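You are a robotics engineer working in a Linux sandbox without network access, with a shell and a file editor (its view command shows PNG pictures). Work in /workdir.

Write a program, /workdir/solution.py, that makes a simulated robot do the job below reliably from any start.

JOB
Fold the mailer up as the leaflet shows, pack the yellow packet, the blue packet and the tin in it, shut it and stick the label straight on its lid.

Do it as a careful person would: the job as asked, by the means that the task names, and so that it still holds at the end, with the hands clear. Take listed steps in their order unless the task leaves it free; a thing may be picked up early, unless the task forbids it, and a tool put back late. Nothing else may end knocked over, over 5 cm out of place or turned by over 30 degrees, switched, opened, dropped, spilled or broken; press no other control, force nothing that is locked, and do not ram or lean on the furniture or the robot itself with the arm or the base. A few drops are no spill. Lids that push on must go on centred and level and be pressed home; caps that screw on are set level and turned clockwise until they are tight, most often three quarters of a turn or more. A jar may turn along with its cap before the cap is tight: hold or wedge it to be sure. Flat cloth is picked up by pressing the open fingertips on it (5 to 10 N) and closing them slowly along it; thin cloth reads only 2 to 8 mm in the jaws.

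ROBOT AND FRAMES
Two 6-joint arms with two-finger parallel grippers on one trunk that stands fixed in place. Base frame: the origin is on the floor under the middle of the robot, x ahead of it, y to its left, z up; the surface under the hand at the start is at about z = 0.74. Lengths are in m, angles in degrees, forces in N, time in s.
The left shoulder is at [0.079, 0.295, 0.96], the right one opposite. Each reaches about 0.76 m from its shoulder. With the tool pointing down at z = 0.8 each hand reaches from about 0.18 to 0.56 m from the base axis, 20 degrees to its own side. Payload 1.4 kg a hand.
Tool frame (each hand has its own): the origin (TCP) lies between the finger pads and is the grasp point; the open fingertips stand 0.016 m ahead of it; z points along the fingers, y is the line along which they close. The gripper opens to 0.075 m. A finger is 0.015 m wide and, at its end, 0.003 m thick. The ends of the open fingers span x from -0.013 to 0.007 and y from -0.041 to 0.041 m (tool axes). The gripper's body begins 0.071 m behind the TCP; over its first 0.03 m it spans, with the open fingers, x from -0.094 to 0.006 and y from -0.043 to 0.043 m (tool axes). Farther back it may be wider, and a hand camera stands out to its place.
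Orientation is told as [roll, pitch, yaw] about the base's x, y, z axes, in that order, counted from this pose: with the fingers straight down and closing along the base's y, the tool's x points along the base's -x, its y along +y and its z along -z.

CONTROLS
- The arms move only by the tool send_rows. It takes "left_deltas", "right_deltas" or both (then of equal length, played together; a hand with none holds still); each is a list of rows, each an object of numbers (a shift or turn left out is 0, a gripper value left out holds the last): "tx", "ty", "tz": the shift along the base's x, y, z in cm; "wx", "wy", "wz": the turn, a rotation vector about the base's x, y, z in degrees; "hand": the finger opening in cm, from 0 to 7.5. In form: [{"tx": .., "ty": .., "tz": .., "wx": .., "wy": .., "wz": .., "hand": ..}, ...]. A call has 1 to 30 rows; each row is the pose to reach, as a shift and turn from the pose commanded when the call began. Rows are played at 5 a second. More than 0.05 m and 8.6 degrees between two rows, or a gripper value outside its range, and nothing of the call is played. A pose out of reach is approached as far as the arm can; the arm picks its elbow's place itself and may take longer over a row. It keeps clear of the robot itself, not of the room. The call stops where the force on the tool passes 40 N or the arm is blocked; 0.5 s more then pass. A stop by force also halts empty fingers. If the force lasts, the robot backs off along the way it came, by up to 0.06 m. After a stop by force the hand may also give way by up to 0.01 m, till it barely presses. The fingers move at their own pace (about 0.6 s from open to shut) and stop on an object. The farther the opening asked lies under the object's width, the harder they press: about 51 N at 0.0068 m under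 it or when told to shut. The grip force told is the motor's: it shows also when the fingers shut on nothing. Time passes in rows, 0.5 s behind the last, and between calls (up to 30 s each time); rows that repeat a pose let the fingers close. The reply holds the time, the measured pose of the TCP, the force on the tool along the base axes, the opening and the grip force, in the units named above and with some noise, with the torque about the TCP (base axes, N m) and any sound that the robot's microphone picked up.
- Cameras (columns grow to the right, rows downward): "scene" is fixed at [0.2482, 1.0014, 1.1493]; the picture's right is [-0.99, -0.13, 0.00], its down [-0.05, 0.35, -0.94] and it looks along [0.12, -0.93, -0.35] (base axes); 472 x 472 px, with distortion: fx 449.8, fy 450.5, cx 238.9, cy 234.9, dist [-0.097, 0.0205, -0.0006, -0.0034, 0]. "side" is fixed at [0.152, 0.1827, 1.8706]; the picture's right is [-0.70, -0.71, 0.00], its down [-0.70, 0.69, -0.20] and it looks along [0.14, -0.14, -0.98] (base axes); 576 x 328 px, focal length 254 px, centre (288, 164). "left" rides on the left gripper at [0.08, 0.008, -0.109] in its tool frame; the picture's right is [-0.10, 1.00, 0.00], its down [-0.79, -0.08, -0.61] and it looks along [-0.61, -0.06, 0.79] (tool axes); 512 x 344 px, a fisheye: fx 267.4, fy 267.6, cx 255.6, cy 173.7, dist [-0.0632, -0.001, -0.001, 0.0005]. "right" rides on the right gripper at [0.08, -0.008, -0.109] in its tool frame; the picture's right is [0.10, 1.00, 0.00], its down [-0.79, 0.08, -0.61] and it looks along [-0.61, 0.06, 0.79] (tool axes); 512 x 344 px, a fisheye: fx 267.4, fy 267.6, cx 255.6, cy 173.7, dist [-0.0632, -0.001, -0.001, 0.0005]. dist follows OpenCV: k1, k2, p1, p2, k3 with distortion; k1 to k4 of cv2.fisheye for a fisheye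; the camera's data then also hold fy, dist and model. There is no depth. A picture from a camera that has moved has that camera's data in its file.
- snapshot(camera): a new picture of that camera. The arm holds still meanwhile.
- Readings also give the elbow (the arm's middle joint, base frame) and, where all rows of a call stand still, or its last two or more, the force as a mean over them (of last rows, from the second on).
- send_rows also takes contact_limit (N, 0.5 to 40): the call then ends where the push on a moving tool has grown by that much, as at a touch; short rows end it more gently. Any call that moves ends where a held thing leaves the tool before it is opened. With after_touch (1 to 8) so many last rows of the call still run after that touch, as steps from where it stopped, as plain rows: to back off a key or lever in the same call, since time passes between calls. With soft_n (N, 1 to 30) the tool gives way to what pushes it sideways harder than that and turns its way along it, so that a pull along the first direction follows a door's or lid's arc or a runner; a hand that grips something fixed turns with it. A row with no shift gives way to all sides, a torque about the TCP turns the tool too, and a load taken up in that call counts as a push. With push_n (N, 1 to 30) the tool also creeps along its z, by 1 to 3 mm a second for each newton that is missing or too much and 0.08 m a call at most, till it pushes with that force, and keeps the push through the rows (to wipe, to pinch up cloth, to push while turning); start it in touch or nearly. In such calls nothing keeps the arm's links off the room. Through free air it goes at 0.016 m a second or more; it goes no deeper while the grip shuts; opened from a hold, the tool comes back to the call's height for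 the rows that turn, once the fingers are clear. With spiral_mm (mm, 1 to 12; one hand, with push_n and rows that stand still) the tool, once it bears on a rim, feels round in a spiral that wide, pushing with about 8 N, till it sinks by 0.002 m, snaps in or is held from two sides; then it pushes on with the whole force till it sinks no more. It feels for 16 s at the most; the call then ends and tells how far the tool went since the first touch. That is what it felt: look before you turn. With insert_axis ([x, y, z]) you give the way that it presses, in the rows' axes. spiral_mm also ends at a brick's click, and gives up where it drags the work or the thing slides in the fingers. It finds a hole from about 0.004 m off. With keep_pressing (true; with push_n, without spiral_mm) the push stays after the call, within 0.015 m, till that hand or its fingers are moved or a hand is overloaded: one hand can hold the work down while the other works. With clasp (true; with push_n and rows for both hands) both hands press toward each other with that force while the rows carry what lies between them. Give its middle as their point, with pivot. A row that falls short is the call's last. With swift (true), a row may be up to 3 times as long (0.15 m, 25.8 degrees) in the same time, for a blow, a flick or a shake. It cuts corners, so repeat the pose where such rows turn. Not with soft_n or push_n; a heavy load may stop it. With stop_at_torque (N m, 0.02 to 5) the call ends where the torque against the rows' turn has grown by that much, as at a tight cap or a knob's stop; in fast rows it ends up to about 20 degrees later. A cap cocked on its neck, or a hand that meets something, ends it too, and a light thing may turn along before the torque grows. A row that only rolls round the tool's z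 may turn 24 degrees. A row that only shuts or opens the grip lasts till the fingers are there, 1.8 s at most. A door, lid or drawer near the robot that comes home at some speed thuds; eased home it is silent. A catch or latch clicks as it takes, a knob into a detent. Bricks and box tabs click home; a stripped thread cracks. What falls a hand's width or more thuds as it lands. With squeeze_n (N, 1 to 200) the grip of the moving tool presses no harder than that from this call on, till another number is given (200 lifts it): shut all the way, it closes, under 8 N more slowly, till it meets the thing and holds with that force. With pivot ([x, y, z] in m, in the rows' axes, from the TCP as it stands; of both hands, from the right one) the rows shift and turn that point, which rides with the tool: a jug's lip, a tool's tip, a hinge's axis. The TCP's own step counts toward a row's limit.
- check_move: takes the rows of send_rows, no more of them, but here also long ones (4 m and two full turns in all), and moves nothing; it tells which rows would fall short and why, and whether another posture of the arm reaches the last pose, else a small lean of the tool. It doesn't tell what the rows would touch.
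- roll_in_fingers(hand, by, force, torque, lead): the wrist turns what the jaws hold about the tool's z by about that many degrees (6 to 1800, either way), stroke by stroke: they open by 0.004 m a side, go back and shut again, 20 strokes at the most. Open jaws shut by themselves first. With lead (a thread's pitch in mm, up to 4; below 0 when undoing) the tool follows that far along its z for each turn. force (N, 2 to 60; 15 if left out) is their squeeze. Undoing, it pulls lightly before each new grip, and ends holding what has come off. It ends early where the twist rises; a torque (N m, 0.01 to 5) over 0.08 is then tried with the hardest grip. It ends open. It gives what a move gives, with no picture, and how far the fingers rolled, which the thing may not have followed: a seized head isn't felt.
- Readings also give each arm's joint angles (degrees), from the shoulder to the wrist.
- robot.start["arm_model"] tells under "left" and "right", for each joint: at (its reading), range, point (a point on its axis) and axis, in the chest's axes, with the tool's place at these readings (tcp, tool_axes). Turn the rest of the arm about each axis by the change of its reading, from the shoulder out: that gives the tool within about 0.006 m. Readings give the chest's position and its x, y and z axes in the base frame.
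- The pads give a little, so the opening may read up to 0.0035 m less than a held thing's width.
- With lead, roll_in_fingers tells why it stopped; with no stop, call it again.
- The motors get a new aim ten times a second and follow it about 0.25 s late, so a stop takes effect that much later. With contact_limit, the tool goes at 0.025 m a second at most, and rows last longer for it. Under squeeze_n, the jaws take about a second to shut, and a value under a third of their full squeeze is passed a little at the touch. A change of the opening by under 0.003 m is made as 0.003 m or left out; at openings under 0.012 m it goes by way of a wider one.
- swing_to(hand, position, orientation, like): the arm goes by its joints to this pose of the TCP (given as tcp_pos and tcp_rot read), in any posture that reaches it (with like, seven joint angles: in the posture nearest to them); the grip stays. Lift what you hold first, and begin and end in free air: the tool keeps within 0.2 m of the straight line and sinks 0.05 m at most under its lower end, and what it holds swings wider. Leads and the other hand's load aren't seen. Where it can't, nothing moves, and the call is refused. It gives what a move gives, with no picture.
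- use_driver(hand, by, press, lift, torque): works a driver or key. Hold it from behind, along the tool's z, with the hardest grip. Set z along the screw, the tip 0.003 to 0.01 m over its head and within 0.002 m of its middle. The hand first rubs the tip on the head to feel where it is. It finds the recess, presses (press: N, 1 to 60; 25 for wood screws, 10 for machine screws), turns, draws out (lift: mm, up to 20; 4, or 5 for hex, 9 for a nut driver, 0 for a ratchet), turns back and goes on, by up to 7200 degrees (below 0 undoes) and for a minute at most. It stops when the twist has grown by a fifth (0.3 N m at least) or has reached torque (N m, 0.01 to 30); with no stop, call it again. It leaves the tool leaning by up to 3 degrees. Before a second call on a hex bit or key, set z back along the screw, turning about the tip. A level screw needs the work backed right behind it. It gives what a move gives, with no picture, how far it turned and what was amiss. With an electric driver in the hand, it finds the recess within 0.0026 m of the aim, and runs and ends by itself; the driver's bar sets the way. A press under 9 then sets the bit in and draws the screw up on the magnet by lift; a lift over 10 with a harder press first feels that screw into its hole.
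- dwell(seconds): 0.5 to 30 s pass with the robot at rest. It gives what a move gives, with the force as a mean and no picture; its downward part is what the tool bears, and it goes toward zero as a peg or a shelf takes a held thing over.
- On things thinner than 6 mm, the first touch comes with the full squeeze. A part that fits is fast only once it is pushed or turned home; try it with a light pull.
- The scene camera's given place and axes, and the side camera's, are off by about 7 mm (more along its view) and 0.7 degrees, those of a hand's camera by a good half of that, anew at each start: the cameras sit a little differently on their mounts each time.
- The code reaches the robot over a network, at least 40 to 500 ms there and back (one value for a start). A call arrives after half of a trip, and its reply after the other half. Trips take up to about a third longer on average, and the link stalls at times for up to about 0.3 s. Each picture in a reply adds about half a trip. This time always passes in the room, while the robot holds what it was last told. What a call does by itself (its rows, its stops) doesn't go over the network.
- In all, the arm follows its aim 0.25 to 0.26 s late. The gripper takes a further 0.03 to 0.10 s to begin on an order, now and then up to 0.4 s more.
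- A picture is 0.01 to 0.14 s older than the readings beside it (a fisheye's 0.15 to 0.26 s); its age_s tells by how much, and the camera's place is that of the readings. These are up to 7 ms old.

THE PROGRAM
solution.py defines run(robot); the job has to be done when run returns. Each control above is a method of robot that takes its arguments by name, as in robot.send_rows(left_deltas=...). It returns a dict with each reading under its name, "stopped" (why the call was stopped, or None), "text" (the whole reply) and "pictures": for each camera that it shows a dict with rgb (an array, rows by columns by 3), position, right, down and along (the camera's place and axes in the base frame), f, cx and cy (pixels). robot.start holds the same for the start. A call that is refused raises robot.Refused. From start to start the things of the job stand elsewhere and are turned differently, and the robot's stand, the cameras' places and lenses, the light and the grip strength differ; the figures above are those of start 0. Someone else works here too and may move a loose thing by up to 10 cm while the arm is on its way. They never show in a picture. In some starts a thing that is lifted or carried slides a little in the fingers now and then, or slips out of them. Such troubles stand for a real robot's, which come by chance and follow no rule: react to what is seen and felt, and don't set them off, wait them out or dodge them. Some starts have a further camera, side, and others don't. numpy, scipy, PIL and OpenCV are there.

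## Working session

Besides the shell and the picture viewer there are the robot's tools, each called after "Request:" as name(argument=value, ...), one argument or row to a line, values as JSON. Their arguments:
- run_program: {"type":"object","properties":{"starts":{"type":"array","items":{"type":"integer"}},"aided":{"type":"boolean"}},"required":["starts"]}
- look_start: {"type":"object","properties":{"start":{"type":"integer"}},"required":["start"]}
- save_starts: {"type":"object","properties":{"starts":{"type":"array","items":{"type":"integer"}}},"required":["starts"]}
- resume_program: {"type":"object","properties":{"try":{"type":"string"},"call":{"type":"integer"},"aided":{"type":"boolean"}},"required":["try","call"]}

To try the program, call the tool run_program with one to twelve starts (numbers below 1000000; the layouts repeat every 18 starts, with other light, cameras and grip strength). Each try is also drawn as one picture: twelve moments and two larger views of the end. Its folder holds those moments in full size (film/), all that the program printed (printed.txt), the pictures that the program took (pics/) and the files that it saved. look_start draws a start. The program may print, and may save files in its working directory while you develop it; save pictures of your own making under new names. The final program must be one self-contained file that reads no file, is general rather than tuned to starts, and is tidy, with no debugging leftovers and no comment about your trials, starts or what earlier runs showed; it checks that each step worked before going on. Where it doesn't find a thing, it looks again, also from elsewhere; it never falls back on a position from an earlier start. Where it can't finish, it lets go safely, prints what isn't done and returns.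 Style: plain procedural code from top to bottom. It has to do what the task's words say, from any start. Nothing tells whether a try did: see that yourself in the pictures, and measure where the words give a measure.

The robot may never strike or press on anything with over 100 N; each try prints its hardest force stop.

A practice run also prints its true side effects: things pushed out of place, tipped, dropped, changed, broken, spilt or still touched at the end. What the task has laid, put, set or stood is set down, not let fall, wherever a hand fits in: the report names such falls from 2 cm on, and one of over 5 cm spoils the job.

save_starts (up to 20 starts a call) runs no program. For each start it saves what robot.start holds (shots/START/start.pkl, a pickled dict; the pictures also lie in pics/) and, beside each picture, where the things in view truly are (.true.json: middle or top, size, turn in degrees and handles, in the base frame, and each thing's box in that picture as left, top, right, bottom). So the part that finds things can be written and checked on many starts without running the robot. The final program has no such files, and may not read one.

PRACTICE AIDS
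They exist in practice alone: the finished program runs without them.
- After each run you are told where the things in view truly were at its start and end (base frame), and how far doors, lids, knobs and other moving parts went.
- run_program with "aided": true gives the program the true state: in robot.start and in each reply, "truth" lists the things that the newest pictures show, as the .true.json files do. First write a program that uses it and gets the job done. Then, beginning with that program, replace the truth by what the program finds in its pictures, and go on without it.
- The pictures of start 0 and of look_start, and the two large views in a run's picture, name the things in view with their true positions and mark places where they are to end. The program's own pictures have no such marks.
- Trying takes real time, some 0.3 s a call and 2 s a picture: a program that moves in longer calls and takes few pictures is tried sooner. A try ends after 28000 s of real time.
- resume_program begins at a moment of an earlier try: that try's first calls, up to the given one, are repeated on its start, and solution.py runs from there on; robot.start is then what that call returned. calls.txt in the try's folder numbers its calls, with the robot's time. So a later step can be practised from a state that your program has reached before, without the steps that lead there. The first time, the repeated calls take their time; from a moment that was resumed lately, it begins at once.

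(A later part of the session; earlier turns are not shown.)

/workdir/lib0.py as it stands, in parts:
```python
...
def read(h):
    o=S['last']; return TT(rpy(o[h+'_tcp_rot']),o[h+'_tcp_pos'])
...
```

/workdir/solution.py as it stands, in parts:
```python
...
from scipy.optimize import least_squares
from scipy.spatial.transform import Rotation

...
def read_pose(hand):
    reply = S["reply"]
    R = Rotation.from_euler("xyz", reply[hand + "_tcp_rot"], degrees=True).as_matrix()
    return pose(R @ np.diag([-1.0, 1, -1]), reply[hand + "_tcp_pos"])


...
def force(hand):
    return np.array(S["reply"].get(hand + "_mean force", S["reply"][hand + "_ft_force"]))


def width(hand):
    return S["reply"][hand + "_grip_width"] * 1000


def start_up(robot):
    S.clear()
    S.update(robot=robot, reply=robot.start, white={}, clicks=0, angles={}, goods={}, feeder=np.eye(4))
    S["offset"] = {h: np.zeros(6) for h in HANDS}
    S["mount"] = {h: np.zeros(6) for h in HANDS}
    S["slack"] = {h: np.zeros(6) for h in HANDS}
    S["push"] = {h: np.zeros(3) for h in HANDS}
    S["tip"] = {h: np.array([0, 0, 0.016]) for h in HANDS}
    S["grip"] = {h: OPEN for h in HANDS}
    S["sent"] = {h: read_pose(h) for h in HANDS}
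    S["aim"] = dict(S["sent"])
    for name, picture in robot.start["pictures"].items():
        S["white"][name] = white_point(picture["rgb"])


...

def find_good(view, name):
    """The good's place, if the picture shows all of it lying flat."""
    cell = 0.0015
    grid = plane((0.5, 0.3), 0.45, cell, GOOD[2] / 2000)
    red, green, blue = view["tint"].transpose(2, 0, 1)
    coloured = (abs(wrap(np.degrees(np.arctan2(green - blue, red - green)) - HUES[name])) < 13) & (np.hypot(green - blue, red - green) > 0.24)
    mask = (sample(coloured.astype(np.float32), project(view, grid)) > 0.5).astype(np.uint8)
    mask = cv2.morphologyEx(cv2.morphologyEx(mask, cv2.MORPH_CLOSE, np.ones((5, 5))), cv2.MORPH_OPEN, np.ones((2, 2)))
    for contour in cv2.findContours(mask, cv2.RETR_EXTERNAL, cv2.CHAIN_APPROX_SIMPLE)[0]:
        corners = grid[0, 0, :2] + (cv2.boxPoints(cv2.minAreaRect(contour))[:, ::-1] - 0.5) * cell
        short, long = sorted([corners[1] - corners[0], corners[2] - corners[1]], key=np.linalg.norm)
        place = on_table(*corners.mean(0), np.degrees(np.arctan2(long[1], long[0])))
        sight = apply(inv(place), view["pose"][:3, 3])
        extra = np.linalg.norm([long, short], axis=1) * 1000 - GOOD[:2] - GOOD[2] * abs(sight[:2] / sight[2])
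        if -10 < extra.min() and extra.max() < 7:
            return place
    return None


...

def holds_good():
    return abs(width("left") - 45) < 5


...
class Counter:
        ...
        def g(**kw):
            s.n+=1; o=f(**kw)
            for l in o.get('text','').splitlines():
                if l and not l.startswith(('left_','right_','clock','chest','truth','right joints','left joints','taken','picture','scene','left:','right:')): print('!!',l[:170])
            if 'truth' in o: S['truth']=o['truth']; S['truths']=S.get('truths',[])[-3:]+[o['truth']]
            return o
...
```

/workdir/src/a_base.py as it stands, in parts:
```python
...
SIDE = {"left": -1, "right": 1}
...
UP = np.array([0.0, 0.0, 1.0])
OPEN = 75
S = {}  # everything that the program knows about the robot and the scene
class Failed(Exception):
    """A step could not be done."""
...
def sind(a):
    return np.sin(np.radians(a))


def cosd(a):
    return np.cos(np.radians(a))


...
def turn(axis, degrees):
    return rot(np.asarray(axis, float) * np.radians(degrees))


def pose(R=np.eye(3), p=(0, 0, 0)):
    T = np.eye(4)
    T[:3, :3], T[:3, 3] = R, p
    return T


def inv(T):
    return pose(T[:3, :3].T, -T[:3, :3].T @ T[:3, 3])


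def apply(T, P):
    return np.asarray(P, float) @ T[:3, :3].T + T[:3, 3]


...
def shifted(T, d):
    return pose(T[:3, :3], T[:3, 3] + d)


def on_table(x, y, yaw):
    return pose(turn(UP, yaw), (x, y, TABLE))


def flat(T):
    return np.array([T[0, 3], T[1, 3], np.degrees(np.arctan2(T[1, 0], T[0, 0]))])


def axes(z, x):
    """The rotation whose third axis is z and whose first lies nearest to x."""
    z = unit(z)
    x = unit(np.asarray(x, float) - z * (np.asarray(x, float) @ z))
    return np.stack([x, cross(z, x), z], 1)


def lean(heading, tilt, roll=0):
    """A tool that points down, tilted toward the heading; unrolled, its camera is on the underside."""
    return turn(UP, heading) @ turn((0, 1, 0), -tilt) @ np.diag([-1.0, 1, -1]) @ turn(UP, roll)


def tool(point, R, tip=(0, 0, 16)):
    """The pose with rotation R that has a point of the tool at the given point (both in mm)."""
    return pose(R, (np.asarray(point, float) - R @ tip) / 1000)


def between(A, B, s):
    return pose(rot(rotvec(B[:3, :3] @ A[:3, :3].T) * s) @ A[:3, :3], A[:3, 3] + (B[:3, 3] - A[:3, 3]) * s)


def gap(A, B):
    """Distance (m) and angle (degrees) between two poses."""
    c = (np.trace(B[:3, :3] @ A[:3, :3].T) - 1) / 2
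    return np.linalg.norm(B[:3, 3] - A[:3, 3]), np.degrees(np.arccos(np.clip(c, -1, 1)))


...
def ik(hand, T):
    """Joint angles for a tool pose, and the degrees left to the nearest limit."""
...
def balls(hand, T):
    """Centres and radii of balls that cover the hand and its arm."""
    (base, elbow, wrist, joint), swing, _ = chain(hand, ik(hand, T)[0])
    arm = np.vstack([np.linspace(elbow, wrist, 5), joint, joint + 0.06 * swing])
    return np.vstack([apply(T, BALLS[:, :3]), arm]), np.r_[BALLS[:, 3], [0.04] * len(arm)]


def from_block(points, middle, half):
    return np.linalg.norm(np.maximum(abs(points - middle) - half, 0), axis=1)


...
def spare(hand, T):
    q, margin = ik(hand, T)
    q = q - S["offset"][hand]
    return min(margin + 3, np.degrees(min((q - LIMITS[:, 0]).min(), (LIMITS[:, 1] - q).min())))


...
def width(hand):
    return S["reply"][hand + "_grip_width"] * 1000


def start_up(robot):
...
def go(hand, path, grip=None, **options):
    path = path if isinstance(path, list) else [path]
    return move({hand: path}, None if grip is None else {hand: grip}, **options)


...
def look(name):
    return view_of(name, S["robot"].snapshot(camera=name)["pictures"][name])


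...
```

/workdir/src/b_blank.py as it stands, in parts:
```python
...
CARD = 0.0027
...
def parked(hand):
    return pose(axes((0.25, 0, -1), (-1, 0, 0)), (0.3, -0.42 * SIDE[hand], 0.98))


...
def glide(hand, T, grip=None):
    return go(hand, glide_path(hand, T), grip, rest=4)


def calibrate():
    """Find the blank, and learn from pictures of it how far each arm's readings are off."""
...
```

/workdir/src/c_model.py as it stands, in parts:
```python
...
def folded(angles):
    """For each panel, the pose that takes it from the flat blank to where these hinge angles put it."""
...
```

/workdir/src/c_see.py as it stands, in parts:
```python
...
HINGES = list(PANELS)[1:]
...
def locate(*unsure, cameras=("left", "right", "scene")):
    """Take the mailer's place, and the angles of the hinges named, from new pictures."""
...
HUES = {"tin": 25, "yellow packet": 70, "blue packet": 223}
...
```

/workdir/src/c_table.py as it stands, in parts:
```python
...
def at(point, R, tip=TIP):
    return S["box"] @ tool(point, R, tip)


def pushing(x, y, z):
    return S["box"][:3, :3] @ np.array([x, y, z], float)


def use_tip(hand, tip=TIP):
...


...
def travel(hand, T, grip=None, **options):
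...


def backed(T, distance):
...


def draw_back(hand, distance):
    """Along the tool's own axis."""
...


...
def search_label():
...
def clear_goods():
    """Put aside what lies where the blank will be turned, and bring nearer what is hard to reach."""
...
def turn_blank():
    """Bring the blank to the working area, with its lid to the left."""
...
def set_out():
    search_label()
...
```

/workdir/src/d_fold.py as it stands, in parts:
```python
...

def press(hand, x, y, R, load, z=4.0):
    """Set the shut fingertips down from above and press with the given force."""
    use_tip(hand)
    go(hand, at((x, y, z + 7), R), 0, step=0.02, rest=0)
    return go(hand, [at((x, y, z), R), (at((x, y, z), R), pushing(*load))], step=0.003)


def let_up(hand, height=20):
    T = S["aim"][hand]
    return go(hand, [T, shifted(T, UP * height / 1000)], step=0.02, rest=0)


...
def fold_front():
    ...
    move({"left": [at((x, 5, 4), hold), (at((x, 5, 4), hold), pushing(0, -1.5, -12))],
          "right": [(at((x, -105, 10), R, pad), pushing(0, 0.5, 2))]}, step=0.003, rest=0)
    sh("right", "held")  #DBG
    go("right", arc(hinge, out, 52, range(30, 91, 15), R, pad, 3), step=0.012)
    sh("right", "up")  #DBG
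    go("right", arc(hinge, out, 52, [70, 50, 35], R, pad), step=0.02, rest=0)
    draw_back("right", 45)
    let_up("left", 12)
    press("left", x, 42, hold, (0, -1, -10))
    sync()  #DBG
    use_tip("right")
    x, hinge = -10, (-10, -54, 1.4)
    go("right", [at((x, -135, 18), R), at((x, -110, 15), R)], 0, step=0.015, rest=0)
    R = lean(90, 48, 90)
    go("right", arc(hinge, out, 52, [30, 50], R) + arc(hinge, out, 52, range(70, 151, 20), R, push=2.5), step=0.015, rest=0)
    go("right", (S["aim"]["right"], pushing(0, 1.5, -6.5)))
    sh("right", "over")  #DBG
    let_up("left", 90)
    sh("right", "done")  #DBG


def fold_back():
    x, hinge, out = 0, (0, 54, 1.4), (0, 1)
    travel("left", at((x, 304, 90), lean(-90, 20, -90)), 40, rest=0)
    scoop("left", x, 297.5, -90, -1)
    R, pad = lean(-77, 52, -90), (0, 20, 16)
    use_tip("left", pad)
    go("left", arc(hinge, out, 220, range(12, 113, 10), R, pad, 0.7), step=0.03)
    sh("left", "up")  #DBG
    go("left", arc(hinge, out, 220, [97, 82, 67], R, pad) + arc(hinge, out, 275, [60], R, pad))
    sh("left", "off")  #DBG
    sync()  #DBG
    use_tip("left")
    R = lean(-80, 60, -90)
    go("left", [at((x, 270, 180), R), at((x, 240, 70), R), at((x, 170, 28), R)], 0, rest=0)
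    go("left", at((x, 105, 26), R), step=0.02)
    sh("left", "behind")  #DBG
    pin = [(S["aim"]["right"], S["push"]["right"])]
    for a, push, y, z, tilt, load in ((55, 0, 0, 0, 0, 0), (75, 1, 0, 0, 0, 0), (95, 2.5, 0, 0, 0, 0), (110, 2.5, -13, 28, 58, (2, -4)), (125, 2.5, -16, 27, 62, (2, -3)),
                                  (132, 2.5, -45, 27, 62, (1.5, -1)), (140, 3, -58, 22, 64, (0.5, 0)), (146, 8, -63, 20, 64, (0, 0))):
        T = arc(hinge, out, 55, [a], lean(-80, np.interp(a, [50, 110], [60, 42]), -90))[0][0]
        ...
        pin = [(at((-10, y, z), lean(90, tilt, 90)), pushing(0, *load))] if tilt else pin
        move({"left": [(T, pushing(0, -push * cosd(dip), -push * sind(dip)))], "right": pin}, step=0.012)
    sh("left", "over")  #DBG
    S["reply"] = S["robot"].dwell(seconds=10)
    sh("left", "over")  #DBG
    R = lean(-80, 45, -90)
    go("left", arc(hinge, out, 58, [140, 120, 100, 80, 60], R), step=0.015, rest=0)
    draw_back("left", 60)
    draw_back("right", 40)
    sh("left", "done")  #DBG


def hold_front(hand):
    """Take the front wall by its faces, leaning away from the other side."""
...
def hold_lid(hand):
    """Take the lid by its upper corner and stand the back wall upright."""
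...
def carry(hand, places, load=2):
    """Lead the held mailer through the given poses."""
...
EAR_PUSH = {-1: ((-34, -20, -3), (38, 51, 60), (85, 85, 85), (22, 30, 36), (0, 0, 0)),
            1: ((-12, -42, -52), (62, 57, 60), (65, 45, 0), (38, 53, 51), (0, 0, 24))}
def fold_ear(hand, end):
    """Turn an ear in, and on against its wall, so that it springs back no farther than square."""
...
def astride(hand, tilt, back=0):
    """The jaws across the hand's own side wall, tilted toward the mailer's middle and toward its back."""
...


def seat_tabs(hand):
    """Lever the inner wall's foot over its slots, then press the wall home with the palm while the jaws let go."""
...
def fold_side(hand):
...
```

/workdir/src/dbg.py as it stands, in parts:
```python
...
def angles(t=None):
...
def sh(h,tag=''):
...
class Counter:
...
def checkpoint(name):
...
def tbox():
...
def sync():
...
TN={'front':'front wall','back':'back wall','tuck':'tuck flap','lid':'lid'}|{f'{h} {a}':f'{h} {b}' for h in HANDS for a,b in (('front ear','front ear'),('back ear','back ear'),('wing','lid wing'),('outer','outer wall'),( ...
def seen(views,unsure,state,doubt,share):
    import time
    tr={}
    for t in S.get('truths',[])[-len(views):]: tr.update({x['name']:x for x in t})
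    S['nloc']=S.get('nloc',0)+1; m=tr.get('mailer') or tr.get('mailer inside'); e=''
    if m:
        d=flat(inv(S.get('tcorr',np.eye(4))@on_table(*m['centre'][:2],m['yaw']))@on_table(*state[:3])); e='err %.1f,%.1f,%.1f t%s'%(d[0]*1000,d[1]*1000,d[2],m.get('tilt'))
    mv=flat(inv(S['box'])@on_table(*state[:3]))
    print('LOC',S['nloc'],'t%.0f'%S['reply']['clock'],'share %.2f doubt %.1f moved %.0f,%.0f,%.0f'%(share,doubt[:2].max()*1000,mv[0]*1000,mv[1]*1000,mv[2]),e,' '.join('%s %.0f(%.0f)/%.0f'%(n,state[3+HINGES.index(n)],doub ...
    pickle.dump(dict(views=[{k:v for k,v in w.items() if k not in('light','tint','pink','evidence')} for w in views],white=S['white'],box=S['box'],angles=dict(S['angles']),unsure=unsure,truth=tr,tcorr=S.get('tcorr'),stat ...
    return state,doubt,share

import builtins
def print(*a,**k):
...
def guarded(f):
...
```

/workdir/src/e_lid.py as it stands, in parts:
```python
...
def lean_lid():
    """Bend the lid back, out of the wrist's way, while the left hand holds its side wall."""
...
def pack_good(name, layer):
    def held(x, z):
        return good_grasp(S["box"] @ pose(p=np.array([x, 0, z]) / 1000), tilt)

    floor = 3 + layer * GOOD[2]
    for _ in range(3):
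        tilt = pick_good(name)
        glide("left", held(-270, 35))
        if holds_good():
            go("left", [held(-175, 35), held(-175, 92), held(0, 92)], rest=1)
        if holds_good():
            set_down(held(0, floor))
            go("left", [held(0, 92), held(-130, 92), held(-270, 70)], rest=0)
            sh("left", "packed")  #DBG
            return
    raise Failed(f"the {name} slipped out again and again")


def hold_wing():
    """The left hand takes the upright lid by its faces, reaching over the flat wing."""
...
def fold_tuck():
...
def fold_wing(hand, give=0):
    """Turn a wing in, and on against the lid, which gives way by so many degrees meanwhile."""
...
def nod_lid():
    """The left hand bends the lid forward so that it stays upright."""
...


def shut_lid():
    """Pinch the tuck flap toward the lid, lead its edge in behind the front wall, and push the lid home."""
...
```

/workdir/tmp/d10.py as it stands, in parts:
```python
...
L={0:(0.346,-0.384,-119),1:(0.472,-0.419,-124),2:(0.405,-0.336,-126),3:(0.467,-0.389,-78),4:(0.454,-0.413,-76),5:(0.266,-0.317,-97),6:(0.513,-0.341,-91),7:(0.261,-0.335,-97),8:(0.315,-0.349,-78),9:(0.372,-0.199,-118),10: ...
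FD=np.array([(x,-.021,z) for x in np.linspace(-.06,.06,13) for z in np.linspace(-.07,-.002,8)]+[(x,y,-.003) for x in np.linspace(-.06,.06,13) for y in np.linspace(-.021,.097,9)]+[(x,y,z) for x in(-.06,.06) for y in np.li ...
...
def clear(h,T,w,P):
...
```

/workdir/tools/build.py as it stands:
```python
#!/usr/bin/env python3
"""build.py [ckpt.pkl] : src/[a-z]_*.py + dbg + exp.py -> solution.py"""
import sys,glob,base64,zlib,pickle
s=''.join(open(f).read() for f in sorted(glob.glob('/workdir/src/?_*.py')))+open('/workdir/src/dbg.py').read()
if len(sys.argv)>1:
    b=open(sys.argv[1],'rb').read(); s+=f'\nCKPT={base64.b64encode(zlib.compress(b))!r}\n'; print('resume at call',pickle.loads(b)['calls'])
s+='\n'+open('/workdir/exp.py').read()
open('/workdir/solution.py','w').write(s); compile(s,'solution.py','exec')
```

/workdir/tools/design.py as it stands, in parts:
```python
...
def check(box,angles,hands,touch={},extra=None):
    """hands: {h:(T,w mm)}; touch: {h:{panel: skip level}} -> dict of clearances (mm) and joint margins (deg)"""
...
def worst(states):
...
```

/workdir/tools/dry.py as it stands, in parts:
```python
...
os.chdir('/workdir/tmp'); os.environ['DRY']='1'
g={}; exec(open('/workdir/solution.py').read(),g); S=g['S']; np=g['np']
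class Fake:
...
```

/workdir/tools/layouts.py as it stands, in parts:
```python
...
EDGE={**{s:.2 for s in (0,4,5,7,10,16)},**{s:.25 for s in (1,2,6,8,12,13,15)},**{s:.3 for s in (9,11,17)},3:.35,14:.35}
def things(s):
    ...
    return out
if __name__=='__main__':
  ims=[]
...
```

```bash
cd /workdir && python3 - <<'E'
import re
p='src/d_fold.py'; s=open(p).read()
s=s.replace('''    press("left", x, 42, hold, (0, -1, -10))
    sync()  #DBG
''','''    press("left", x, 42, hold, (0, -1, -10))
    expect({"front": 40})
''')
s=s.replace('''    let_up("left", 90)
    sh("right", "done")  #DBG
''','''    let_up("left", 90)
    sh("right", "done")  #DBG
    S["angles"].update({"left front ear": -10, "right front ear": -10})
    expect({"front": 141})
''')
s=s.replace('''    sh("left", "off")  #DBG
    sync()  #DBG
''','''    sh("left", "off")  #DBG
    expect({"back": 48})
''')
s=s.replace('''    draw_back("right", 40)
    sh("left", "done")  #DBG
''','''    draw_back("right", 40)
    sh("left", "done")  #DBG
    S["angles"].update({"left front ear": 0, "right front ear": 0})
    expect({"front": 84, "back": 78})
''')
s=s.replace('''    use_tip(hand)
    travel(hand, grasp(88, 90, 80), OPEN, rest=0)
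    go(hand, grasp(88, 88), step=0.02)
    go(hand, [(grasp(88, 88), np.zeros(3), w) for w in (60, 45, 30, 20, 10, 0)])
    sh(hand, "lid")  #DBG
    go(hand, [(grasp(88, 88), -3 * UP), (grasp(54, 91), -4 * UP)], step=0.01)
    sh(hand, "upright")  #DBG
''','''    y = on_panel("lid", 0, 215)[1]
    use_tip(hand)
    travel(hand, grasp(y, 90, 80), OPEN, rest=0)
    go(hand, grasp(y, 88), step=0.02)
    go(hand, [(grasp(y, 88), np.zeros(3), w) for w in (60, 45, 30, 20, 10, 0)])
    sh(hand, "lid")  #DBG
    go(hand, [(grasp(y, 88), -3 * UP), (grasp(54, 91), -4 * UP)], step=0.01)
    sh(hand, "upright")  #DBG


def hold_side(hand, y, z, back):
    """Take a finished side wall between the jaws and weigh the mailer down."""
    T = at((87.5 * SIDE[hand], y, z), astride(hand, 0, back))
    go(hand, T, 30)
    go(hand, T, 0)
    go(hand, (T, -4 * UP))
    sh(hand, "side")  #DBG


def let_go(hand, opening, distance):
    go(hand, S["aim"][hand], opening)
    draw_back(hand, distance)
''')
s=s.replace('''def press(hand''','''def expect(angles):
    """Look at the mailer after a step that should have left these hinges at about these angles."""
    S["angles"].update(angles)
    return locate(*angles)


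def on_panel(panel, x, y):
    """Where a point of the flat blank is now."""
    return apply(folded(S["angles"])[panel], (x / 1000, y / 1000, CARD / 2)) * 1000


def press(hand''',1)
s+='''

def face_robot():
    """Take the mailer by its front wall and turn that wall toward the robot."""
    let_up("right", 80)
    travel("right", parked("right"))
    go("left", [shifted(S["aim"]["left"], pushing(-0.15, 0.03, 0.05)), at((-170, 60, 170), lean(-20, 38)), at((-110, -56, 150), lean(0, 38))])
    locate("front", "back")
    hold_front("left")
    carry("left", [on_table(*S["work"], -20), on_table(*S["work"], -82), stand(max(0.16, S["feeder"][1, 3] + 0.4))])
    sh("left", "carried")  #DBG


def stand(y):
    return on_table(max(0.405, S["edge"] + 0.06), y, -82)


def finish_side(hand):
    fold_side(hand)
    if hand == "left":
        let_go("right", 40, 60)
        go("right", shifted(S["aim"]["right"], (0, -0.08, 0)))
    clicks = seat_tabs(hand)
    print("#DBG clicks", clicks)
    if not clicks:
        raise Failed(f"the {hand} wall's tabs did not go home")
    S["angles"].update({f"{hand} {name}": 90 for name in ("outer", "top", "inner", "front ear", "back ear")}, front=89, back=89)


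def fold_sides():
    locate("front", "back")
    fold_ear("right", -1)
    let_go("left", 45, 70)
    go("left", at((-170, -20, 210), lean(10, 25, -40)))
    S["angles"]["right front ear"] = 92
    locate("front", "back", "right front ear")
    hold_lid("left")
    expect({"back": 90, "lid": 0})
    fold_ear("right", 1)
    expect({"right back ear": 92})
    checkpoint("rears")  #DBG
    finish_side("right")
    hold_side("right", -14, 48, 20)
    let_go("left", 45, 70)
    go("left", at((-190, 0, 210), lean(10, 25, -40)))
    locate("lid", "right top")
    checkpoint("rside")  #DBG
    carry("right", [stand(0.116)])
    locate()
    fold_ear("left", -1)
    expect({"left front ear": 92})
    fold_ear("left", 1)
    expect({"left back ear": 92})
    checkpoint("lears")  #DBG
    finish_side("left")
    hold_side("left", 5, 45, 35)
    locate("lid", "left top")
'''
open(p,'w').write(s)

p='src/e_lid.py'; s=open(p).read()
s=s.replace('''            sh("left", "packed")  #DBG
''','''            sh("left", "packed")  #DBG
            del S["goods"][name]
''')
s+='''

def pack():
    lean_lid()
    let_go("left", 40, 70)
    go("left", at((-190, -20, 110), lean(0, 20)))
    expect({"lid": -24})
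    checkpoint("lean")  #DBG
    for layer in range(len(HUES)):
        name = min(S["goods"], key=lambda name: gap(S["goods"][name], S["box"])[0])
        pack_good(name, layer)
        locate("lid")


def fold_flaps():
    hold_wing()
    nod_lid()
    expect({"lid": 0})
    fold_tuck()
    expect({"tuck": 74})
    fold_wing("right")
    expect({"right wing": 90})
    grasp = at((30, -55, 51), lean(180, 50))
    travel("right", shifted(backed(grasp, 20), pushing(0, -0.008, 0.05)), 30, rest=0)
    go("right", grasp, step=0.02)
    go("right", grasp, 0)
    go("right", (grasp, -4 * UP))
    sh("right", "front")  #DBG
    let_go("left", 40, 105)
    locate("lid")
    fold_wing("left", 14)
    go("right", grasp, 30)
    go("right", [shifted(backed(grasp, 30), UP * 0.04), shifted(grasp, pushing(0.13, 0, 0.05))])
    expect({"left wing": 90, "lid": 0})
'''
open(p,'w').write(s)
E
cat > tmp/l1.py <<'E'
import sys; sys.path.insert(0,'/workdir/tools')
from design import *
sys.path.insert(0,'/workdir/tmp')
from d10 import L,FD,clear
def Rl(beta,gamma,sg): return turn((1,0,0),-beta)@turn(UP,gamma)@axes((0,1,0),(sg,0,0))
for s,l in L.items():
    lab=shifted(on_table(*l),UP*.075); P=apply(lab,FD); line=f'{s:2d} {l} '
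    for sg in (1,-1):
      for beta in (76,66):
        ok=[]
        for gamma in range(-30,31,5):
            R=Rl(beta,gamma,sg); m=99;pl=99
            for y,z,w in ((-50,45,70),(-50,-9,70),(-28,10,20),(30,110,0)):
                T=lab@tool((0,y,z),R,(0,-np.sign(R[1,1])*w/2,16)); j,p,t,f=clear('right',T,w,P); m=min(m,j); pl=min(pl,p)
            if m>12 and pl>28: ok.append(gamma)
        if ok: line+=f' | {sg:+d} b{beta}: {ok[0]}..{ok[-1]}'
    print(line)
print('place')
for sg in (1,-1):
  for gamma in (-25,-15,-5,5,15,25):
    line=f'{sg:+d} g{gamma}: '
    for y in (-.02,.02,.06,.1):
      ok=[]
      for yaw in range(-130,-20,10):
        box=on_table(.41,y,yaw); m=99
        for yy,z,b,w,side in ((10,77,60,0,0),(-22,9,60,0,0),(-22,9,90,30,-1),(8,0,95,30,1),(8,0,95,75,1),(8,40,90,75,1)):
            R=Rl(b,gamma,sg); m=min(m,ik('right',box@tool((12,yy,75+z),R,(0,np.sign(R[1,1])*side*w/2,16)))[1])
        if m>10: ok.append(yaw)
      if ok: line+=f' y{y}: {ok[0]}..{ok[-1]}'
    print(line)
E
python3 tmp/l1.py
```

```text
 0 (0.346, -0.384, -119)  | +1 b76: -30..30 | +1 b66: -30..30 | -1 b76: -10..30 | -1 b66: -10..30
 1 (0.472, -0.419, -124)  | +1 b76: -15..30 | +1 b66: -30..30 | -1 b76: 0..30 | -1 b66: 0..30
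 2 (0.405, -0.336, -126)  | +1 b76: -20..30 | +1 b66: -30..30 | -1 b76: 25..30 | -1 b66: 25..30
 3 (0.467, -0.389, -78)  | +1 b76: -30..-15 | +1 b66: -30..-15 | -1 b76: -30..15 | -1 b66: -30..25
 4 (0.454, -0.413, -76)  | +1 b76: -30..-30 | +1 b66: -30..-30 | -1 b76: -30..10 | -1 b66: -30..20
 5 (0.266, -0.317, -97)  | +1 b76: -30..25 | -1 b76: 25..30
 6 (0.513, -0.341, -91)  | +1 b76: -30..30 | +1 b66: -30..30 | -1 b76: -30..30 | -1 b66: -30..30
 7 (0.261, -0.335, -97)  | +1 b76: -30..-15
 8 (0.315, -0.349, -78)  | +1 b76: -30..-5 | +1 b66: -5..-5 | -1 b76: -30..30 | -1 b66: -20..30
 9 (0.372, -0.199, -118)  | +1 b76: -15..30 | +1 b66: -20..30
10 (0.268, -0.288, -102)  | +1 b76: -30..30 | +1 b66: -30..-20
11 (0.467, -0.322, -115)  | +1 b76: -20..30 | +1 b66: -30..30 | -1 b76: 5..30 | -1 b66: 10..30
12 (0.418, -0.37, -119)  | +1 b76: -30..30 | +1 b66: -30..30 | -1 b76: 0..30 | -1 b66: 0..30
13 (0.399, -0.279, -112)  | +1 b76: -25..30 | +1 b66: -30..30 | -1 b76: 10..30 | -1 b66: 15..30
14 (0.442, -0.36, -119)  | +1 b76: -25..30 | +1 b66: -30..30 | -1 b76: 0..30 | -1 b66: 5..30
15 (0.566, -0.298, -123)  | +1 b76: 15..30 | +1 b66: 0..30
16 (0.425, -0.234, -127)  | +1 b76: -10..30 | +1 b66: -15..30
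17 (0.532, -0.321, -107)  | +1 b76: -5..30 | +1 b66: -25..30 | -1 b76: -10..30 | -1 b66: -10..30
place
+1 g-25:  y-0.02: -50..-30 y0.02: -40..-30 y0.06: -30..-30
+1 g-15:  y-0.02: -60..-30 y0.02: -50..-30 y0.06: -30..-30
+1 g-5:  y-0.02: -100..-30 y0.02: -50..-30 y0.06: -30..-30
+1 g5:  y-0.02: -130..-40 y0.02: -130..-40
+1 g15:  y-0.02: -130..-40 y0.02: -130..-50 y0.06: -130..-70 y0.1: -120..-110
+1 g25:  y-0.02: -130..-50 y0.02: -130..-50 y0.06: -130..-60 y0.1: -130..-80
-1 g-25:  y-0.02: -60..-30 y0.02: -50..-30 y0.06: -30..-30
-1 g-15:  y-0.02: -60..-30 y0.02: -60..-30
-1 g-5:  y-0.02: -70..-30 y0.02: -60..-30
-1 g5:  y-0.02: -70..-30 y0.02: -70..-50 y0.06: -60..-60
-1 g15:  y-0.02: -70..-50 y0.02: -70..-50 y0.06: -70..-60
-1 g25:  y-0.02: -80..-50 y0.02: -70..-50 y0.06: -70..-60 y0.1: -70..-60
```

```bash
cd /workdir && cat > src/f_label.py <<'E'


# ---------------------------------------------------------------- the label

FREE = 72  # mm of the label that stick out of the jaws


def label_pose(frame, way, y, z, pitch, opening=0, finger=-1, down=0):
    """A waypoint for the finger on the label's sticky side (-1) or on its face (1); way is the tool's roll and skew."""
    R = turn((1, 0, 0), -pitch) @ turn(UP, way[1]) @ axes((0, 1, 0), (way[0], 0, 0))
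    return frame @ tool((0, y, z), R, (0, finger * np.sign(R[1, 1]) * opening / 2, 16)), -down * UP, opening


def lid_frame(box):
    return box @ pose(p=(0.012, 0, 0.075))


def label_ease(box, way):
    """How well within reach the label can be taken and laid this way."""
    taking = [label_pose(S["feeder"], way, y, z, 76, opening)[0] for y, z, opening in ((-50, 45, 70), (-50, -9, 70), (-28, 10, 0), (30, 110, 0))]
    laying = [label_pose(lid_frame(box), way, *values)[0] for values in ((10, 77, 60), (-22, 9, 60), (-22, 9, 90, 30), (8, 0, 95, 75, 1), (8, 40, 90, 75, 1))]
    stand = min((from_block(centres, (0, 0, 0.865), (0.145, 0.45, 0.03)) - radii).min() for centres, radii in (balls("right", T) for T in taking))
    return min(20, stand * 1000 - 12, *(spare("right", T) for T in taking + laying)) - 0.2 * abs(way[1])


LABEL_WAYS = [(roll, skew) for roll in (1, -1) for skew in range(-20, 21, 5)]


def push_mailer(goal):
    """Push the shut mailer to the right with the open left fingers."""
    R, start = lean(0, 45), S["box"]
    use_tip("left")
    glide("left", at((-165, 0, 150), lean(0, 40)), 70)
    go("left", at((-120, 0, 25), R), rest=0)
    go("left", [between(start, goal, s) @ tool((-90, 0, 25), R) for s in np.linspace(0, 1, 6)], step=0.012)
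    S["box"] = goal
    go("left", [at((-120, 0, 40), R), at((-165, 0, 150), lean(0, 40))])


def take_label(way):
    def near(y, z, opening):
        return label_pose(S["feeder"], way, y, z, 76, opening)

    use_tip("right")
    glide("right", near(-50, 45, 70)[0], 70)
    look("right")  #DBG
    go("right", [near(-50, 5, 70), near(-50, -9, 70)], step=0.008)
    go("right", near(-42, -5, 64), step=0.002, rest=0)
    go("right", near(-36, 5, 50), step=0.003, rest=0)
    go("right", [near(-29, 10, 34), near(-28, 10, 20)], step=0.002, rest=0)
    lab("up")  #DBG
    go("right", [near(-28, 10, opening) for opening in (15, 10, 5, 0)], rest=4)
    lab("pinch")  #DBG
    go("right", near(-20, 40, 0), step=0.005, rest=0)
    go("right", [near(10, 70, 0), near(30, 110, 0)], step=0.008)
    lab("off")  #DBG


def lay_label(way):
    """Set the label's free end on the lid, roll it down, and peel the fingers off it."""
    def place(*values):
        return label_pose(lid_frame(S["box"]), way, *values)

    def swung(angle, radius, lift=0):
        return place(46.5 - radius * cosd(angle), radius * sind(angle) + lift, 60)

    glide("right", swung(60, FREE, 25)[0])
    lab("above")  #DBG
    go("right", swung(60, FREE, -1), step=0.004)
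    go("right", [swung(angle, FREE - less) for angle, less in ((50, 1), (40, 1.5), (30, 2), (20, 2.5), (8, 3))], step=0.005)
    lab("laid")  #DBG
    go("right", [place(-22, 9, 60 + opening, opening) for opening in range(6, 31, 6)], step=0.005)
    go("right", [place(8, 0, 95, 30, 1), place(8, 0, 95, 30, 1, 4)], step=0.004)
    go("right", [place(8, 0, 95, opening, 1, 4) for opening in range(33, 76, 3)])
    go("right", [place(8, 0, 95, 75, 1), place(8, 40, 90, 75, 1)], step=0.006)
    lab("lifted")  #DBG


def press_label(way):
    for y in (-36, -18, 0, 18, 38):
        above, on, pressed = (label_pose(lid_frame(S["box"]), way, y, z, 90, 0, 1, down) for z, down in ((8, 0), (0, 0), (0, 5)))
        go("right", above, rest=0)
        go("right", [on, pressed, pressed, on, above], step=0.004, rest=0)
    go("right", shifted(S["aim"]["right"], UP * 0.06))
    lab("pressed")  #DBG


def label_mailer():
    search_label()
    glide("right", parked("right"))
    x, y = S["box"][0, 3], max(S["feeder"][1, 3] + 0.21, -0.06)
    goals = [on_table(x, y, yaw) for yaw in (-82, -72, -62)]
    push_mailer(max(goals, key=lambda box: max(label_ease(box, way) for way in LABEL_WAYS)))
    locate()
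    glide("left", parked("left"), OPEN)
    checkpoint("pushed")  #DBG
    way = max(LABEL_WAYS, key=lambda way: label_ease(S["box"], way))
    print("#DBG way", way, label_ease(S["box"], way), flat(S["box"]))
    take_label(way)
    lay_label(way)
    press_label(way)
    glide("right", parked("right"), OPEN)
E
cat >> src/e_lid.py <<'E'


def shut():
    shut_lid()
    S["angles"]["tuck"] = 88
    go("left", shifted(S["aim"]["left"], pushing(-0.06, 0, 0.04)))
    expect({"lid": 91})
E
python3 - <<'E'
p='/workdir/src/dbg.py'; s=open(p).read()
s=s.replace("""    return state,doubt,share

import builtins""","""    if m and 'tcorr' in S and S.get('subst'):
        state=state.copy(); bad=[]
        if np.hypot(*d[:2])>.006 or abs(d[2])>3 or share<.55 or doubt[:2].max()>.003: state[:3]=flat(S['tcorr']@on_table(*m['centre'][:2],m['yaw'])); bad.append('pose'); share=1; doubt=doubt*0
        for i,n in enumerate(HINGES):
            t=tr.get('mailer '+TN[n],{}).get('now')
            if t is not None and n in unsure and abs(t-state[3+i])>10: state[3+i]=t; bad.append(n)
        off=['%s %.0f/%.0f'%(n,S['angles'].get(n,0),tr['mailer '+TN[n]]['now']) for n in HINGES if n not in unsure and 'mailer '+TN[n] in tr and abs(tr['mailer '+TN[n]]['now']-S['angles'].get(n,0))>8]
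        if bad or off: print('   SUBST',bad,'OFF',off)
        if m.get('tilt',0)>20: raise Failed('tipped')
    return state,doubt,share
def lab(tag):
    look('right'); t=[x for x in S['truth'] if x['name']=='label']; B=tbox()
    print('label',tag,'t%.0f w%.2f'%(S['reply']['clock'],width('right')),' '.join(f"{x['centre']} {np.round(apply(inv(B),x['centre'])*1000) if B is not None else ''} yaw {x['yaw']}/{flat(B)[2] if B is not None else 0:.0f} tilt {x['tilt']} {x['foot_top_z']}" for x in t))

import builtins""")
open(p,'w').write(s)
E
cat > exp.py <<'E'
def stages():
    fold_front(); checkpoint('front')
    fold_back(); checkpoint('back')
    face_robot(); checkpoint('held')
    fold_sides(); checkpoint('sides')
    pack(); checkpoint('packed')
    fold_flaps(); checkpoint('flaps')
    shut(); checkpoint('shut')
    label_mailer()
def run(robot):
    start_up(Counter(robot)); S['truth']=robot.start.get('truth'); t0=tbox()
    def job():
        calibrate(); S['tcorr']=S['box']@inv(t0); print('tcorr',flat(inv(t0)@S['box']),'t',S['reply']['clock']); checkpoint('cal')
        set_out(); print('work',S['work'],S['edge'])
        clear_goods(); checkpoint('clear')
        turn_blank(); S['tcorr']=S['box']@inv(tbox()); S['subst']=1; checkpoint('turned')
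        stages()
    guarded(job)
E
python3 tools/build.py; cat tmp/p1.py | head -30
```

```text
import sys; sys.path.insert(0,'/workdir/tools'); sys.path.insert(0,'/workdir/tmp')
from design import *
import design as D,time
from layouts import things,EDGE
from d10 import L
np.set_printoptions(precision=3,suppress=True)
rng=np.random.default_rng(0)
for s in range(18):
    T=things(s); m=[t for t in T if t['name']=='mailer'][0]; t0=time.time()
    S['box']=on_table(*m['centre'][:2],m['yaw']); S['feeder']=shifted(on_table(*L[s]),UP*.075)
    S['goods']={str(i):on_table(*t['centre'][:2],t['yaw']) for i,t in enumerate(t for t in T if t['name'] in('packet','tin'))}
    choose_work_area()
    line=f"{s} work {S['work']} edge {S['edge']-EDGE[s]:.3f} "
    try:
      for _ in range(7):
        names = [name for name, place in S["goods"].items() if not (out_of_the_way(place) and way_to_grasp(place))]
        if not names: break
        name = min(names, key=lambda name: np.linalg.norm(S["goods"][name][:2, 3] - (0.36, 0.56)))
        way=way_to_grasp(S['goods'][name],(18, 22, 26, 10, 30, 34, 38, 2, -8))
        if way is None:
            line+=' HOOK'; p=S['goods'][name]; h=radial('left',p[:3,3])[1]; S['goods'][name]=on_table(p[0,3]-.05*cosd(h),p[1,3]-.05*sind(h),h+30); continue
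        S['goods'][name]=parking_place(name,way[0]); line+=' t%d>%.2f,%.2f,%.0f'%(way[0],*flat(S['goods'][name]))
      goal = on_table(*S["work"], 5) @ inv(MIDDLE); line+=' |'; near=9
      for _ in range(8):
        if gap(S["box"], goal)[0] < 0.018 and gap(S["box"], goal)[1] < 5: break
        nooks,way=plan_stroke(goal); S['box']=way[-1]; line+=' %d:%.0f'%(len(way),flat(way[-1])[2])
        near=min(near,min(from_block(apply(inv(S['feeder'])@b,RIM),(0,.038,0),(.06,.059,1)).min() for b in way))
      line+=' feeder %.0f'%(near*1000)
    except Failed as e: line+=' FAILED '+str(e)
    print(line,'%.1fs'%(time.time()-t0))
```

```bash
cd /workdir && cat > tools/scan.py <<'E'
"""scan.py [layouts]: ideal-robot trace of stages() ; prints tight clearances per segment"""
import sys,io,contextlib,os
sys.path.insert(0,'/workdir/tools'); sys.path.insert(0,'/workdir/tmp')
import design as D, numpy as np
from layouts import things,EDGE
from d10 import L,FD
def trace(s,patch=None):
    os.chdir('/workdir/tmp'); os.environ['DRY']='1'; g={}; exec(open('/workdir/solution.py').read(),g); S=g['S']; log=[]; H=g['HANDS']
    on_table=g['on_table']; T=things(s); m=[t for t in T if t['name']=='mailer'][0]
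    class Fake:
        start={'pictures':{}}; Refused=Exception
        def reply(s):
            r=dict(stopped=None,text='heard: click',clock=0)
            for h in H:
                P=S['aim'][h] if 'aim' in S else g['parked'](h)
                r[h+'_tcp_pos']=P[:3,3]; r[h+'_tcp_rot']=g['Rotation'].from_matrix(P[:3,:3]@np.diag([-1.,1,-1])).as_euler('xyz',degrees=True)
                r[h+'_grip_width']=.045 if S.get('good') else .0025; r[h+'_ft_force']=[0,0,0]
            return r
        def send_rows(s,**k): return s.reply()
        def dwell(s,**k): return s.reply()
    f=Fake(); f.start|=f.reply(); g['start_up'](f)
    S['box']=on_table(*m['centre'][:2],m['yaw']); S['feeder']=g['shifted'](on_table(*L[s]),g['UP']*.075)
    S['goods']={n:on_table(*t['centre'][:2],t['yaw']) for n,t in zip(g['HUES'],(t for t in T if t['name'] in('packet','tin')))}
    g['choose_work_area'](); S['box']=on_table(*S['work'],5)@g['inv'](g['MIDDLE'])
    S['goods']=dict(zip(g['HUES'],(on_table(.33,.54,75),on_table(.42,.54,75),on_table(.5,.5,45))))
    for h in H: S['aim'][h]=S['sent'][h]=g['shifted'](g['peg'](h,S['box'],g['NOOKS'][1 if h=='right' else 6]),g['UP']*.1)
    for k in 'look sync guard checkpoint dbg_place search_goods search_label'.split(): g[k]=lambda *a,**k:None
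    g['locate']=lambda *a,**k:True; g['holds_good']=lambda:True
    g['find_good']=lambda v,n:S['goods'][n]
    g['sh']=lambda h,t='':log.append(sys._getframe(1).f_code.co_name+':'+t); g['lab']=lambda t:log.append('label:'+t)
    move=g['move']
    def move2(paths,grips=None,**o):
        S['grip'].update(grips or {}); cur={h:(S['aim'][h],S['grip'][h]) for h in H}
        for i in range(max(map(len,paths.values()))):
            nxt=dict(cur)
            for h,p in paths.items():
                e=p[min(i,len(p)-1)]; e=e if isinstance(e,tuple) else (e,0); nxt[h]=(e[0],e[2] if len(e)>2 else cur[h][1])
            n=int(max(max(g['gap'](cur[h][0],nxt[h][0])[0]/.03,g['gap'](cur[h][0],nxt[h][0])[1]/12) for h in cur))+1
            for u in np.arange(1,n+1)/n: log.append((S['box'].copy(),dict(S['angles']),{h:(g['between'](cur[h][0],nxt[h][0],u),cur[h][1]+(nxt[h][1]-cur[h][1])*u) for h in cur}))
            cur=nxt
        return move(paths,None,**o)
    g['move']=move2
    if patch: patch(g)
    with contextlib.redirect_stdout(io.StringIO()): g['stages']()
    seg=[];cur=[]
    for e in log:
        if isinstance(e,str): seg.append((e,cur)); cur=[]
        else: cur.append(e)
    return [x for x in seg+[('end',cur)] if x[1]],S
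LIM={'joint':7,'plate':28,'hands':45,'extra':8,'table':5}
def scan(s,patch=None):
    seg,S=trace(s,patch); P=D.apply(S['feeder'],FD); out=[]
    for tag,st in seg:
        W=D.worst([(b,a,h,{},P) for b,a,h in st])
        bad=[f'{k}={v:.0f}{n}@{i}/{len(st)}' for k,(v,n,i) in W.items() if v<LIM.get(k.split()[-1],-999) and not (k=='r extra' and tag.startswith('label'))]
        if bad: out.append(tag+' '+','.join(bad))
    print(s,np.round(S['work'],3).tolist(),' | '.join(out),flush=True)
if __name__=='__main__':
    for s in map(int,sys.argv[1:]): scan(s)
E
time (python3 tools/scan.py 5 9 16 3 > tmp/s1.txt 2>&1 & python3 tools/scan.py 0 4 11 15 > tmp/s2.txt 2>&1; wait); cat tmp/s1.txt tmp/s2.txt | cut -c1-900
```

```text
5 [0.383, 0.1] fold_front:up hands=30@4/5 | fold_front:over hands=42@0/23 | fold_front:done hands=39@1/4 | fold_back:over hands=36@4/8 | hold_front:grasp l plate=15@44/51 | face_robot:carried l plate=18@3/17 | fold_ear:ear l plate=11@31/42 | fold_side:roll 90 hands=40@1/2 | fold_side:roll 115 hands=15@0/1 | fold_side:roll 140 hands=15@0/1 | fold_side:roll 160 hands=25@0/1 | fold_side:roll 176 hands=32@0/1 | seat_tabs:levered hands=32@0/11 | label:pressed r joint=1q4@32/33 | end r joint=2q4@0/22
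9 [0.405, 0.14] fold_front:held r extra=7@3/18 | fold_front:up hands=30@4/5 | fold_front:over r extra=3@13/23,hands=42@0/23 | fold_front:done hands=39@1/4 | fold_back:behind l joint=-0q4@3/14 | fold_back:over hands=36@4/8 | hold_front:grasp l plate=26@41/49 | hold_lid:lid l joint=4q4@36/46 | fold_side:tilted r extra=6@13/15 | fold_side:under r extra=-4@0/6 | fold_ear:ear l plate=11@33/44,l joint=6q4@9/44 | fold_side:roll 90 hands=40@1/2 | fold_side:roll 115 hands=15@0/1 | fold_side:roll 140 hands=15@0/1 | fold_side:roll 160 hands=25@0/1 | fold_side:roll 176 hands=32@0/1 | seat_tabs:levered hands=32@0/11 | label:pressed r joint=-20q4@33/34 | end r joint=-18q4@0/27
16 [0.375, 0.116] fold_front:up hands=30@4/5 | fold_front:over r extra=-5@13/23,hands=42@0/23 | fold_front:done hands=39@1/4 | fold_back:behind l joint=6q4@3/14 | fold_back:over r extra=-2@7/8,hands=36@4/8 | fold_back:done r extra=-2@0/12 | hold_front:grasp l plate=14@44/51,r extra=7@0/51 | face_robot:carried l plate=10@3/16 | fold_side:tilted r extra=-1@11/16 | fold_side:under r extra=-14@0/6 | fold_ear:ear l plate=11@31/42 | fold_side:roll 90 hands=40@1/2 | fold_side:roll 115 hands=15@0/1 | fold_side:roll 140 hands=15@0/1 | fold_side:roll 160 hands=25@0/1 | fold_side:roll 176 hands=32@0/1 | seat_tabs:levered hands=32@0/10 | label:pressed r joint=4q4@33/34 | end r joint=5q4@0/24
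3 [0.44, 0.1] fold_front:up hands=30@4/5 | fold_front:over hands=42@0/23 | fold_front:done hands=39@1/4 | fold_back:over hands=36@4/8 | fold_ear:ear l plate=16@31/42 | fold_side:roll 90 hands=40@1/2 | fold_side:roll 115 hands=16@0/1 | fold_side:roll 140 hands=16@0/1 | fold_side:roll 160 hands=25@0/1 | fold_side:roll 176 hands=33@0/1 | seat_tabs:levered hands=33@0/11
0 [0.375, 0.1] fold_front:up hands=30@4/5 | fold_front:over hands=42@0/23 | fold_front:done hands=39@1/4 | fold_back:over hands=36@4/8 | hold_front:grasp l plate=14@44/51 | face_robot:carried l plate=10@3/17 | fold_ear:ear l plate=11@31/42 | fold_side:roll 90 hands=40@1/2 | fold_side:roll 115 hands=15@0/1 | fold_side:roll 140 hands=15@0/1 | fold_side:roll 160 hands=25@0/1 | fold_side:roll 176 hands=32@0/1 | seat_tabs:levered hands=32@0/11
4 [0.4, 0.1] fold_front:up hands=30@4/5 | fold_front:over hands=42@0/23 | fold_front:done hands=39@1/4 | fold_back:over hands=36@4/8 | hold_front:grasp l plate=25@43/51 | fold_ear:ear l plate=11@31/42 | fold_side:roll 90 hands=40@1/2 | fold_side:roll 115 hands=15@0/1 | fold_side:roll 140 hands=15@0/1 | fold_side:roll 160 hands=25@0/1 | fold_side:roll 176 hands=32@0/1 | seat_tabs:levered hands=32@0/11
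11 [0.435, 0.1] fold_front:up hands=30@4/5 | fold_front:over hands=42@0/23 | fold_front:done hands=39@1/4 | fold_back:over hands=36@4/8 | fold_ear:ear l plate=16@31/42 | fold_side:roll 90 hands=40@1/2 | fold_side:roll 115 hands=16@0/1 | fold_side:roll 140 hands=16@0/1 | fold_side:roll 160 hands=25@0/1 | fold_side:roll 176 hands=33@0/1 | seat_tabs:levered hands=33@0/11
15 [0.44, 0.1] fold_front:up hands=30@4/5 | fold_front:over hands=42@0/23 | fold_front:done hands=39@1/4 | fold_back:over hands=36@4/8 | fold_ear:ear l plate=11@31/42 | fold_side:roll 90 hands=40@1/2 | fold_side:roll 115 hands=15@0/1 | fold_side:roll 140 hands=15@0/1 | fold_side:roll 160 hands=25@0/1 | fold_side:roll 176 hands=32@0/1 | seat_tabs:levered hands=32@0/11
real	0m41.122s
user	1m20.875s
sys	0m0.147s
```

```bash
cd /workdir && cat > tmp/q1.py <<'E'
import sys; sys.path.insert(0,'/workdir/tools'); sys.path.insert(0,'/workdir/tmp')
from design import *
import design as D
from d10 import L,FD
F={s:apply(shifted(on_table(*L[s]),UP*.075),FD) for s in (9,16,13,10)}
def c(box,hands,ex=None,ang={}): return check(box,ang,hands,{},ex)
print('under: extra for 9,16,13,10 by y offset / tilt')
for dy in (.40,.42,.44):
  for tilt in (52,46):
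    for X in (262,254):
      r=[]
      for s in F:
        b=on_table(.405,max(.16,L[s][1]+dy),-82); T=b@tool((X,-24,16),astride('right',tilt)); o=c(b,{'right':(T,0)},F[s]); r.append('%.0f(j%.0f)'%(o['r extra'][0],o['r joint'][0]))
      print(dy,tilt,X,r)
print('hold_front at A, x=.375')
for tilt in (38,30,22):
  for X in (-45,-30):
    r=[]
    for b in (on_table(.379,.055,5),on_table(.375,.1,-20),on_table(.375,.1,-50),on_table(.375,.14,-82),on_table(.405,.22,-82)):
        G=b@tool((X,-56,52),lean(0,tilt),(0,0,0)); r.append('%.0f(j%.0f)'%tuple(c(b,{'left':(G,0)})[k][0] for k in('l plate','l joint')))
    print(tilt,X,r)
print('left front ear')
for x,y,yaw in ((.405,.116,-82),(.42,.116,-82),(.435,.116,-82),(.405,.116,-90),(.42,.116,-90),(.42,.09,-90)):
    S['box']=b=on_table(x,y,yaw); r=[]
    for end in (-1,1):
      for angle in (-28,30,80,120,160):
        sg=-1; heading, tilt, roll, z, opening = (np.interp(angle, (-20, 80, 165), row) for row in EAR_PUSH[end])
        along, across = np.array([sg * cosd(angle), -end * sind(angle), 0]), np.array([sg * sind(angle), end * cosd(angle), 0])
        point = np.array([87.3 * sg, 54 * end, z]) + 37 * along + 5 * across
        T=at(point, lean(90 + sg * (90 + heading), tilt, roll * sg), (0, -sg * opening / 2, 16)); o=c(b,{'left':(T,opening)}); r.append('%.0f(j%.0f)'%(o['l plate'][0],o['l joint'][0]))
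    print(x,y,yaw,' '.join(r))
E
python3 tmp/q1.py
```

```text
under: extra for 9,16,13,10 by y offset / tilt
0.4 52 262 ['-2(j36)', '-14(j36)', '8(j36)', '8(j36)']
0.4 52 254 ['-2(j36)', '-14(j36)', '12(j36)', '13(j36)']
0.4 46 262 ['4(j42)', '-12(j42)', '17(j42)', '19(j42)']
0.4 46 254 ['5(j43)', '-10(j42)', '23(j42)', '24(j42)']
0.42 52 262 ['0(j37)', '-5(j36)', '8(j36)', '8(j36)']
0.42 52 254 ['5(j37)', '0(j36)', '12(j36)', '13(j36)']
0.42 46 262 ['8(j43)', '-2(j42)', '17(j42)', '19(j42)']
0.42 46 254 ['11(j43)', '4(j42)', '23(j42)', '24(j42)']
0.44 52 262 ['8(j37)', '8(j36)', '8(j36)', '8(j36)']
0.44 52 254 ['8(j37)', '12(j37)', '13(j36)', '13(j36)']
0.44 46 262 ['14(j43)', '13(j43)', '18(j42)', '19(j42)']
0.44 46 254 ['16(j44)', '18(j43)', '23(j42)', '24(j42)']
hold_front at A, x=.375
38 -45 ['33(j56)', '10(j34)', '37(j25)', '117(j31)', '147(j32)']
38 -30 ['47(j56)', '24(j37)', '47(j28)', '119(j32)', '149(j36)']
30 -45 ['40(j63)', '17(j42)', '42(j33)', '119(j35)', '149(j37)']
30 -30 ['55(j64)', '31(j45)', '51(j36)', '121(j36)', '151(j40)']
22 -45 ['50(j58)', '27(j50)', '48(j41)', '120(j38)', '150(j41)']
22 -30 ['65(j58)', '41(j53)', '58(j45)', '122(j40)', '152(j44)']
left front ear
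0.405 0.116 -82 18(j19) 51(j30) 78(j38) 91(j35) 92(j29) 176(j27) 120(j34) 91(j25) 89(j20) 84(j21)
0.42 0.116 -82 33(j22) 66(j34) 93(j40) 106(j35) 107(j29) 191(j27) 135(j35) 106(j29) 102(j24) 97(j25)
0.435 0.116 -82 48(j26) 81(j37) 108(j40) 121(j35) 121(j29) 206(j27) 150(j35) 121(j32) 115(j28) 111(j28)
0.405 0.116 -90 38(j29) 76(j42) 104(j38) 116(j33) 114(j29) 208(j26) 148(j31) 111(j34) 114(j27) 101(j25)
0.42 0.116 -90 53(j32) 91(j45) 119(j38) 131(j33) 129(j29) 223(j26) 163(j31) 126(j38) 127(j30) 115(j29)
0.42 0.09 -90 53(j30) 91(j43) 119(j39) 131(j34) 129(j29) 223(j26) 163(j33) 126(j36) 125(j30) 115(j30)
```

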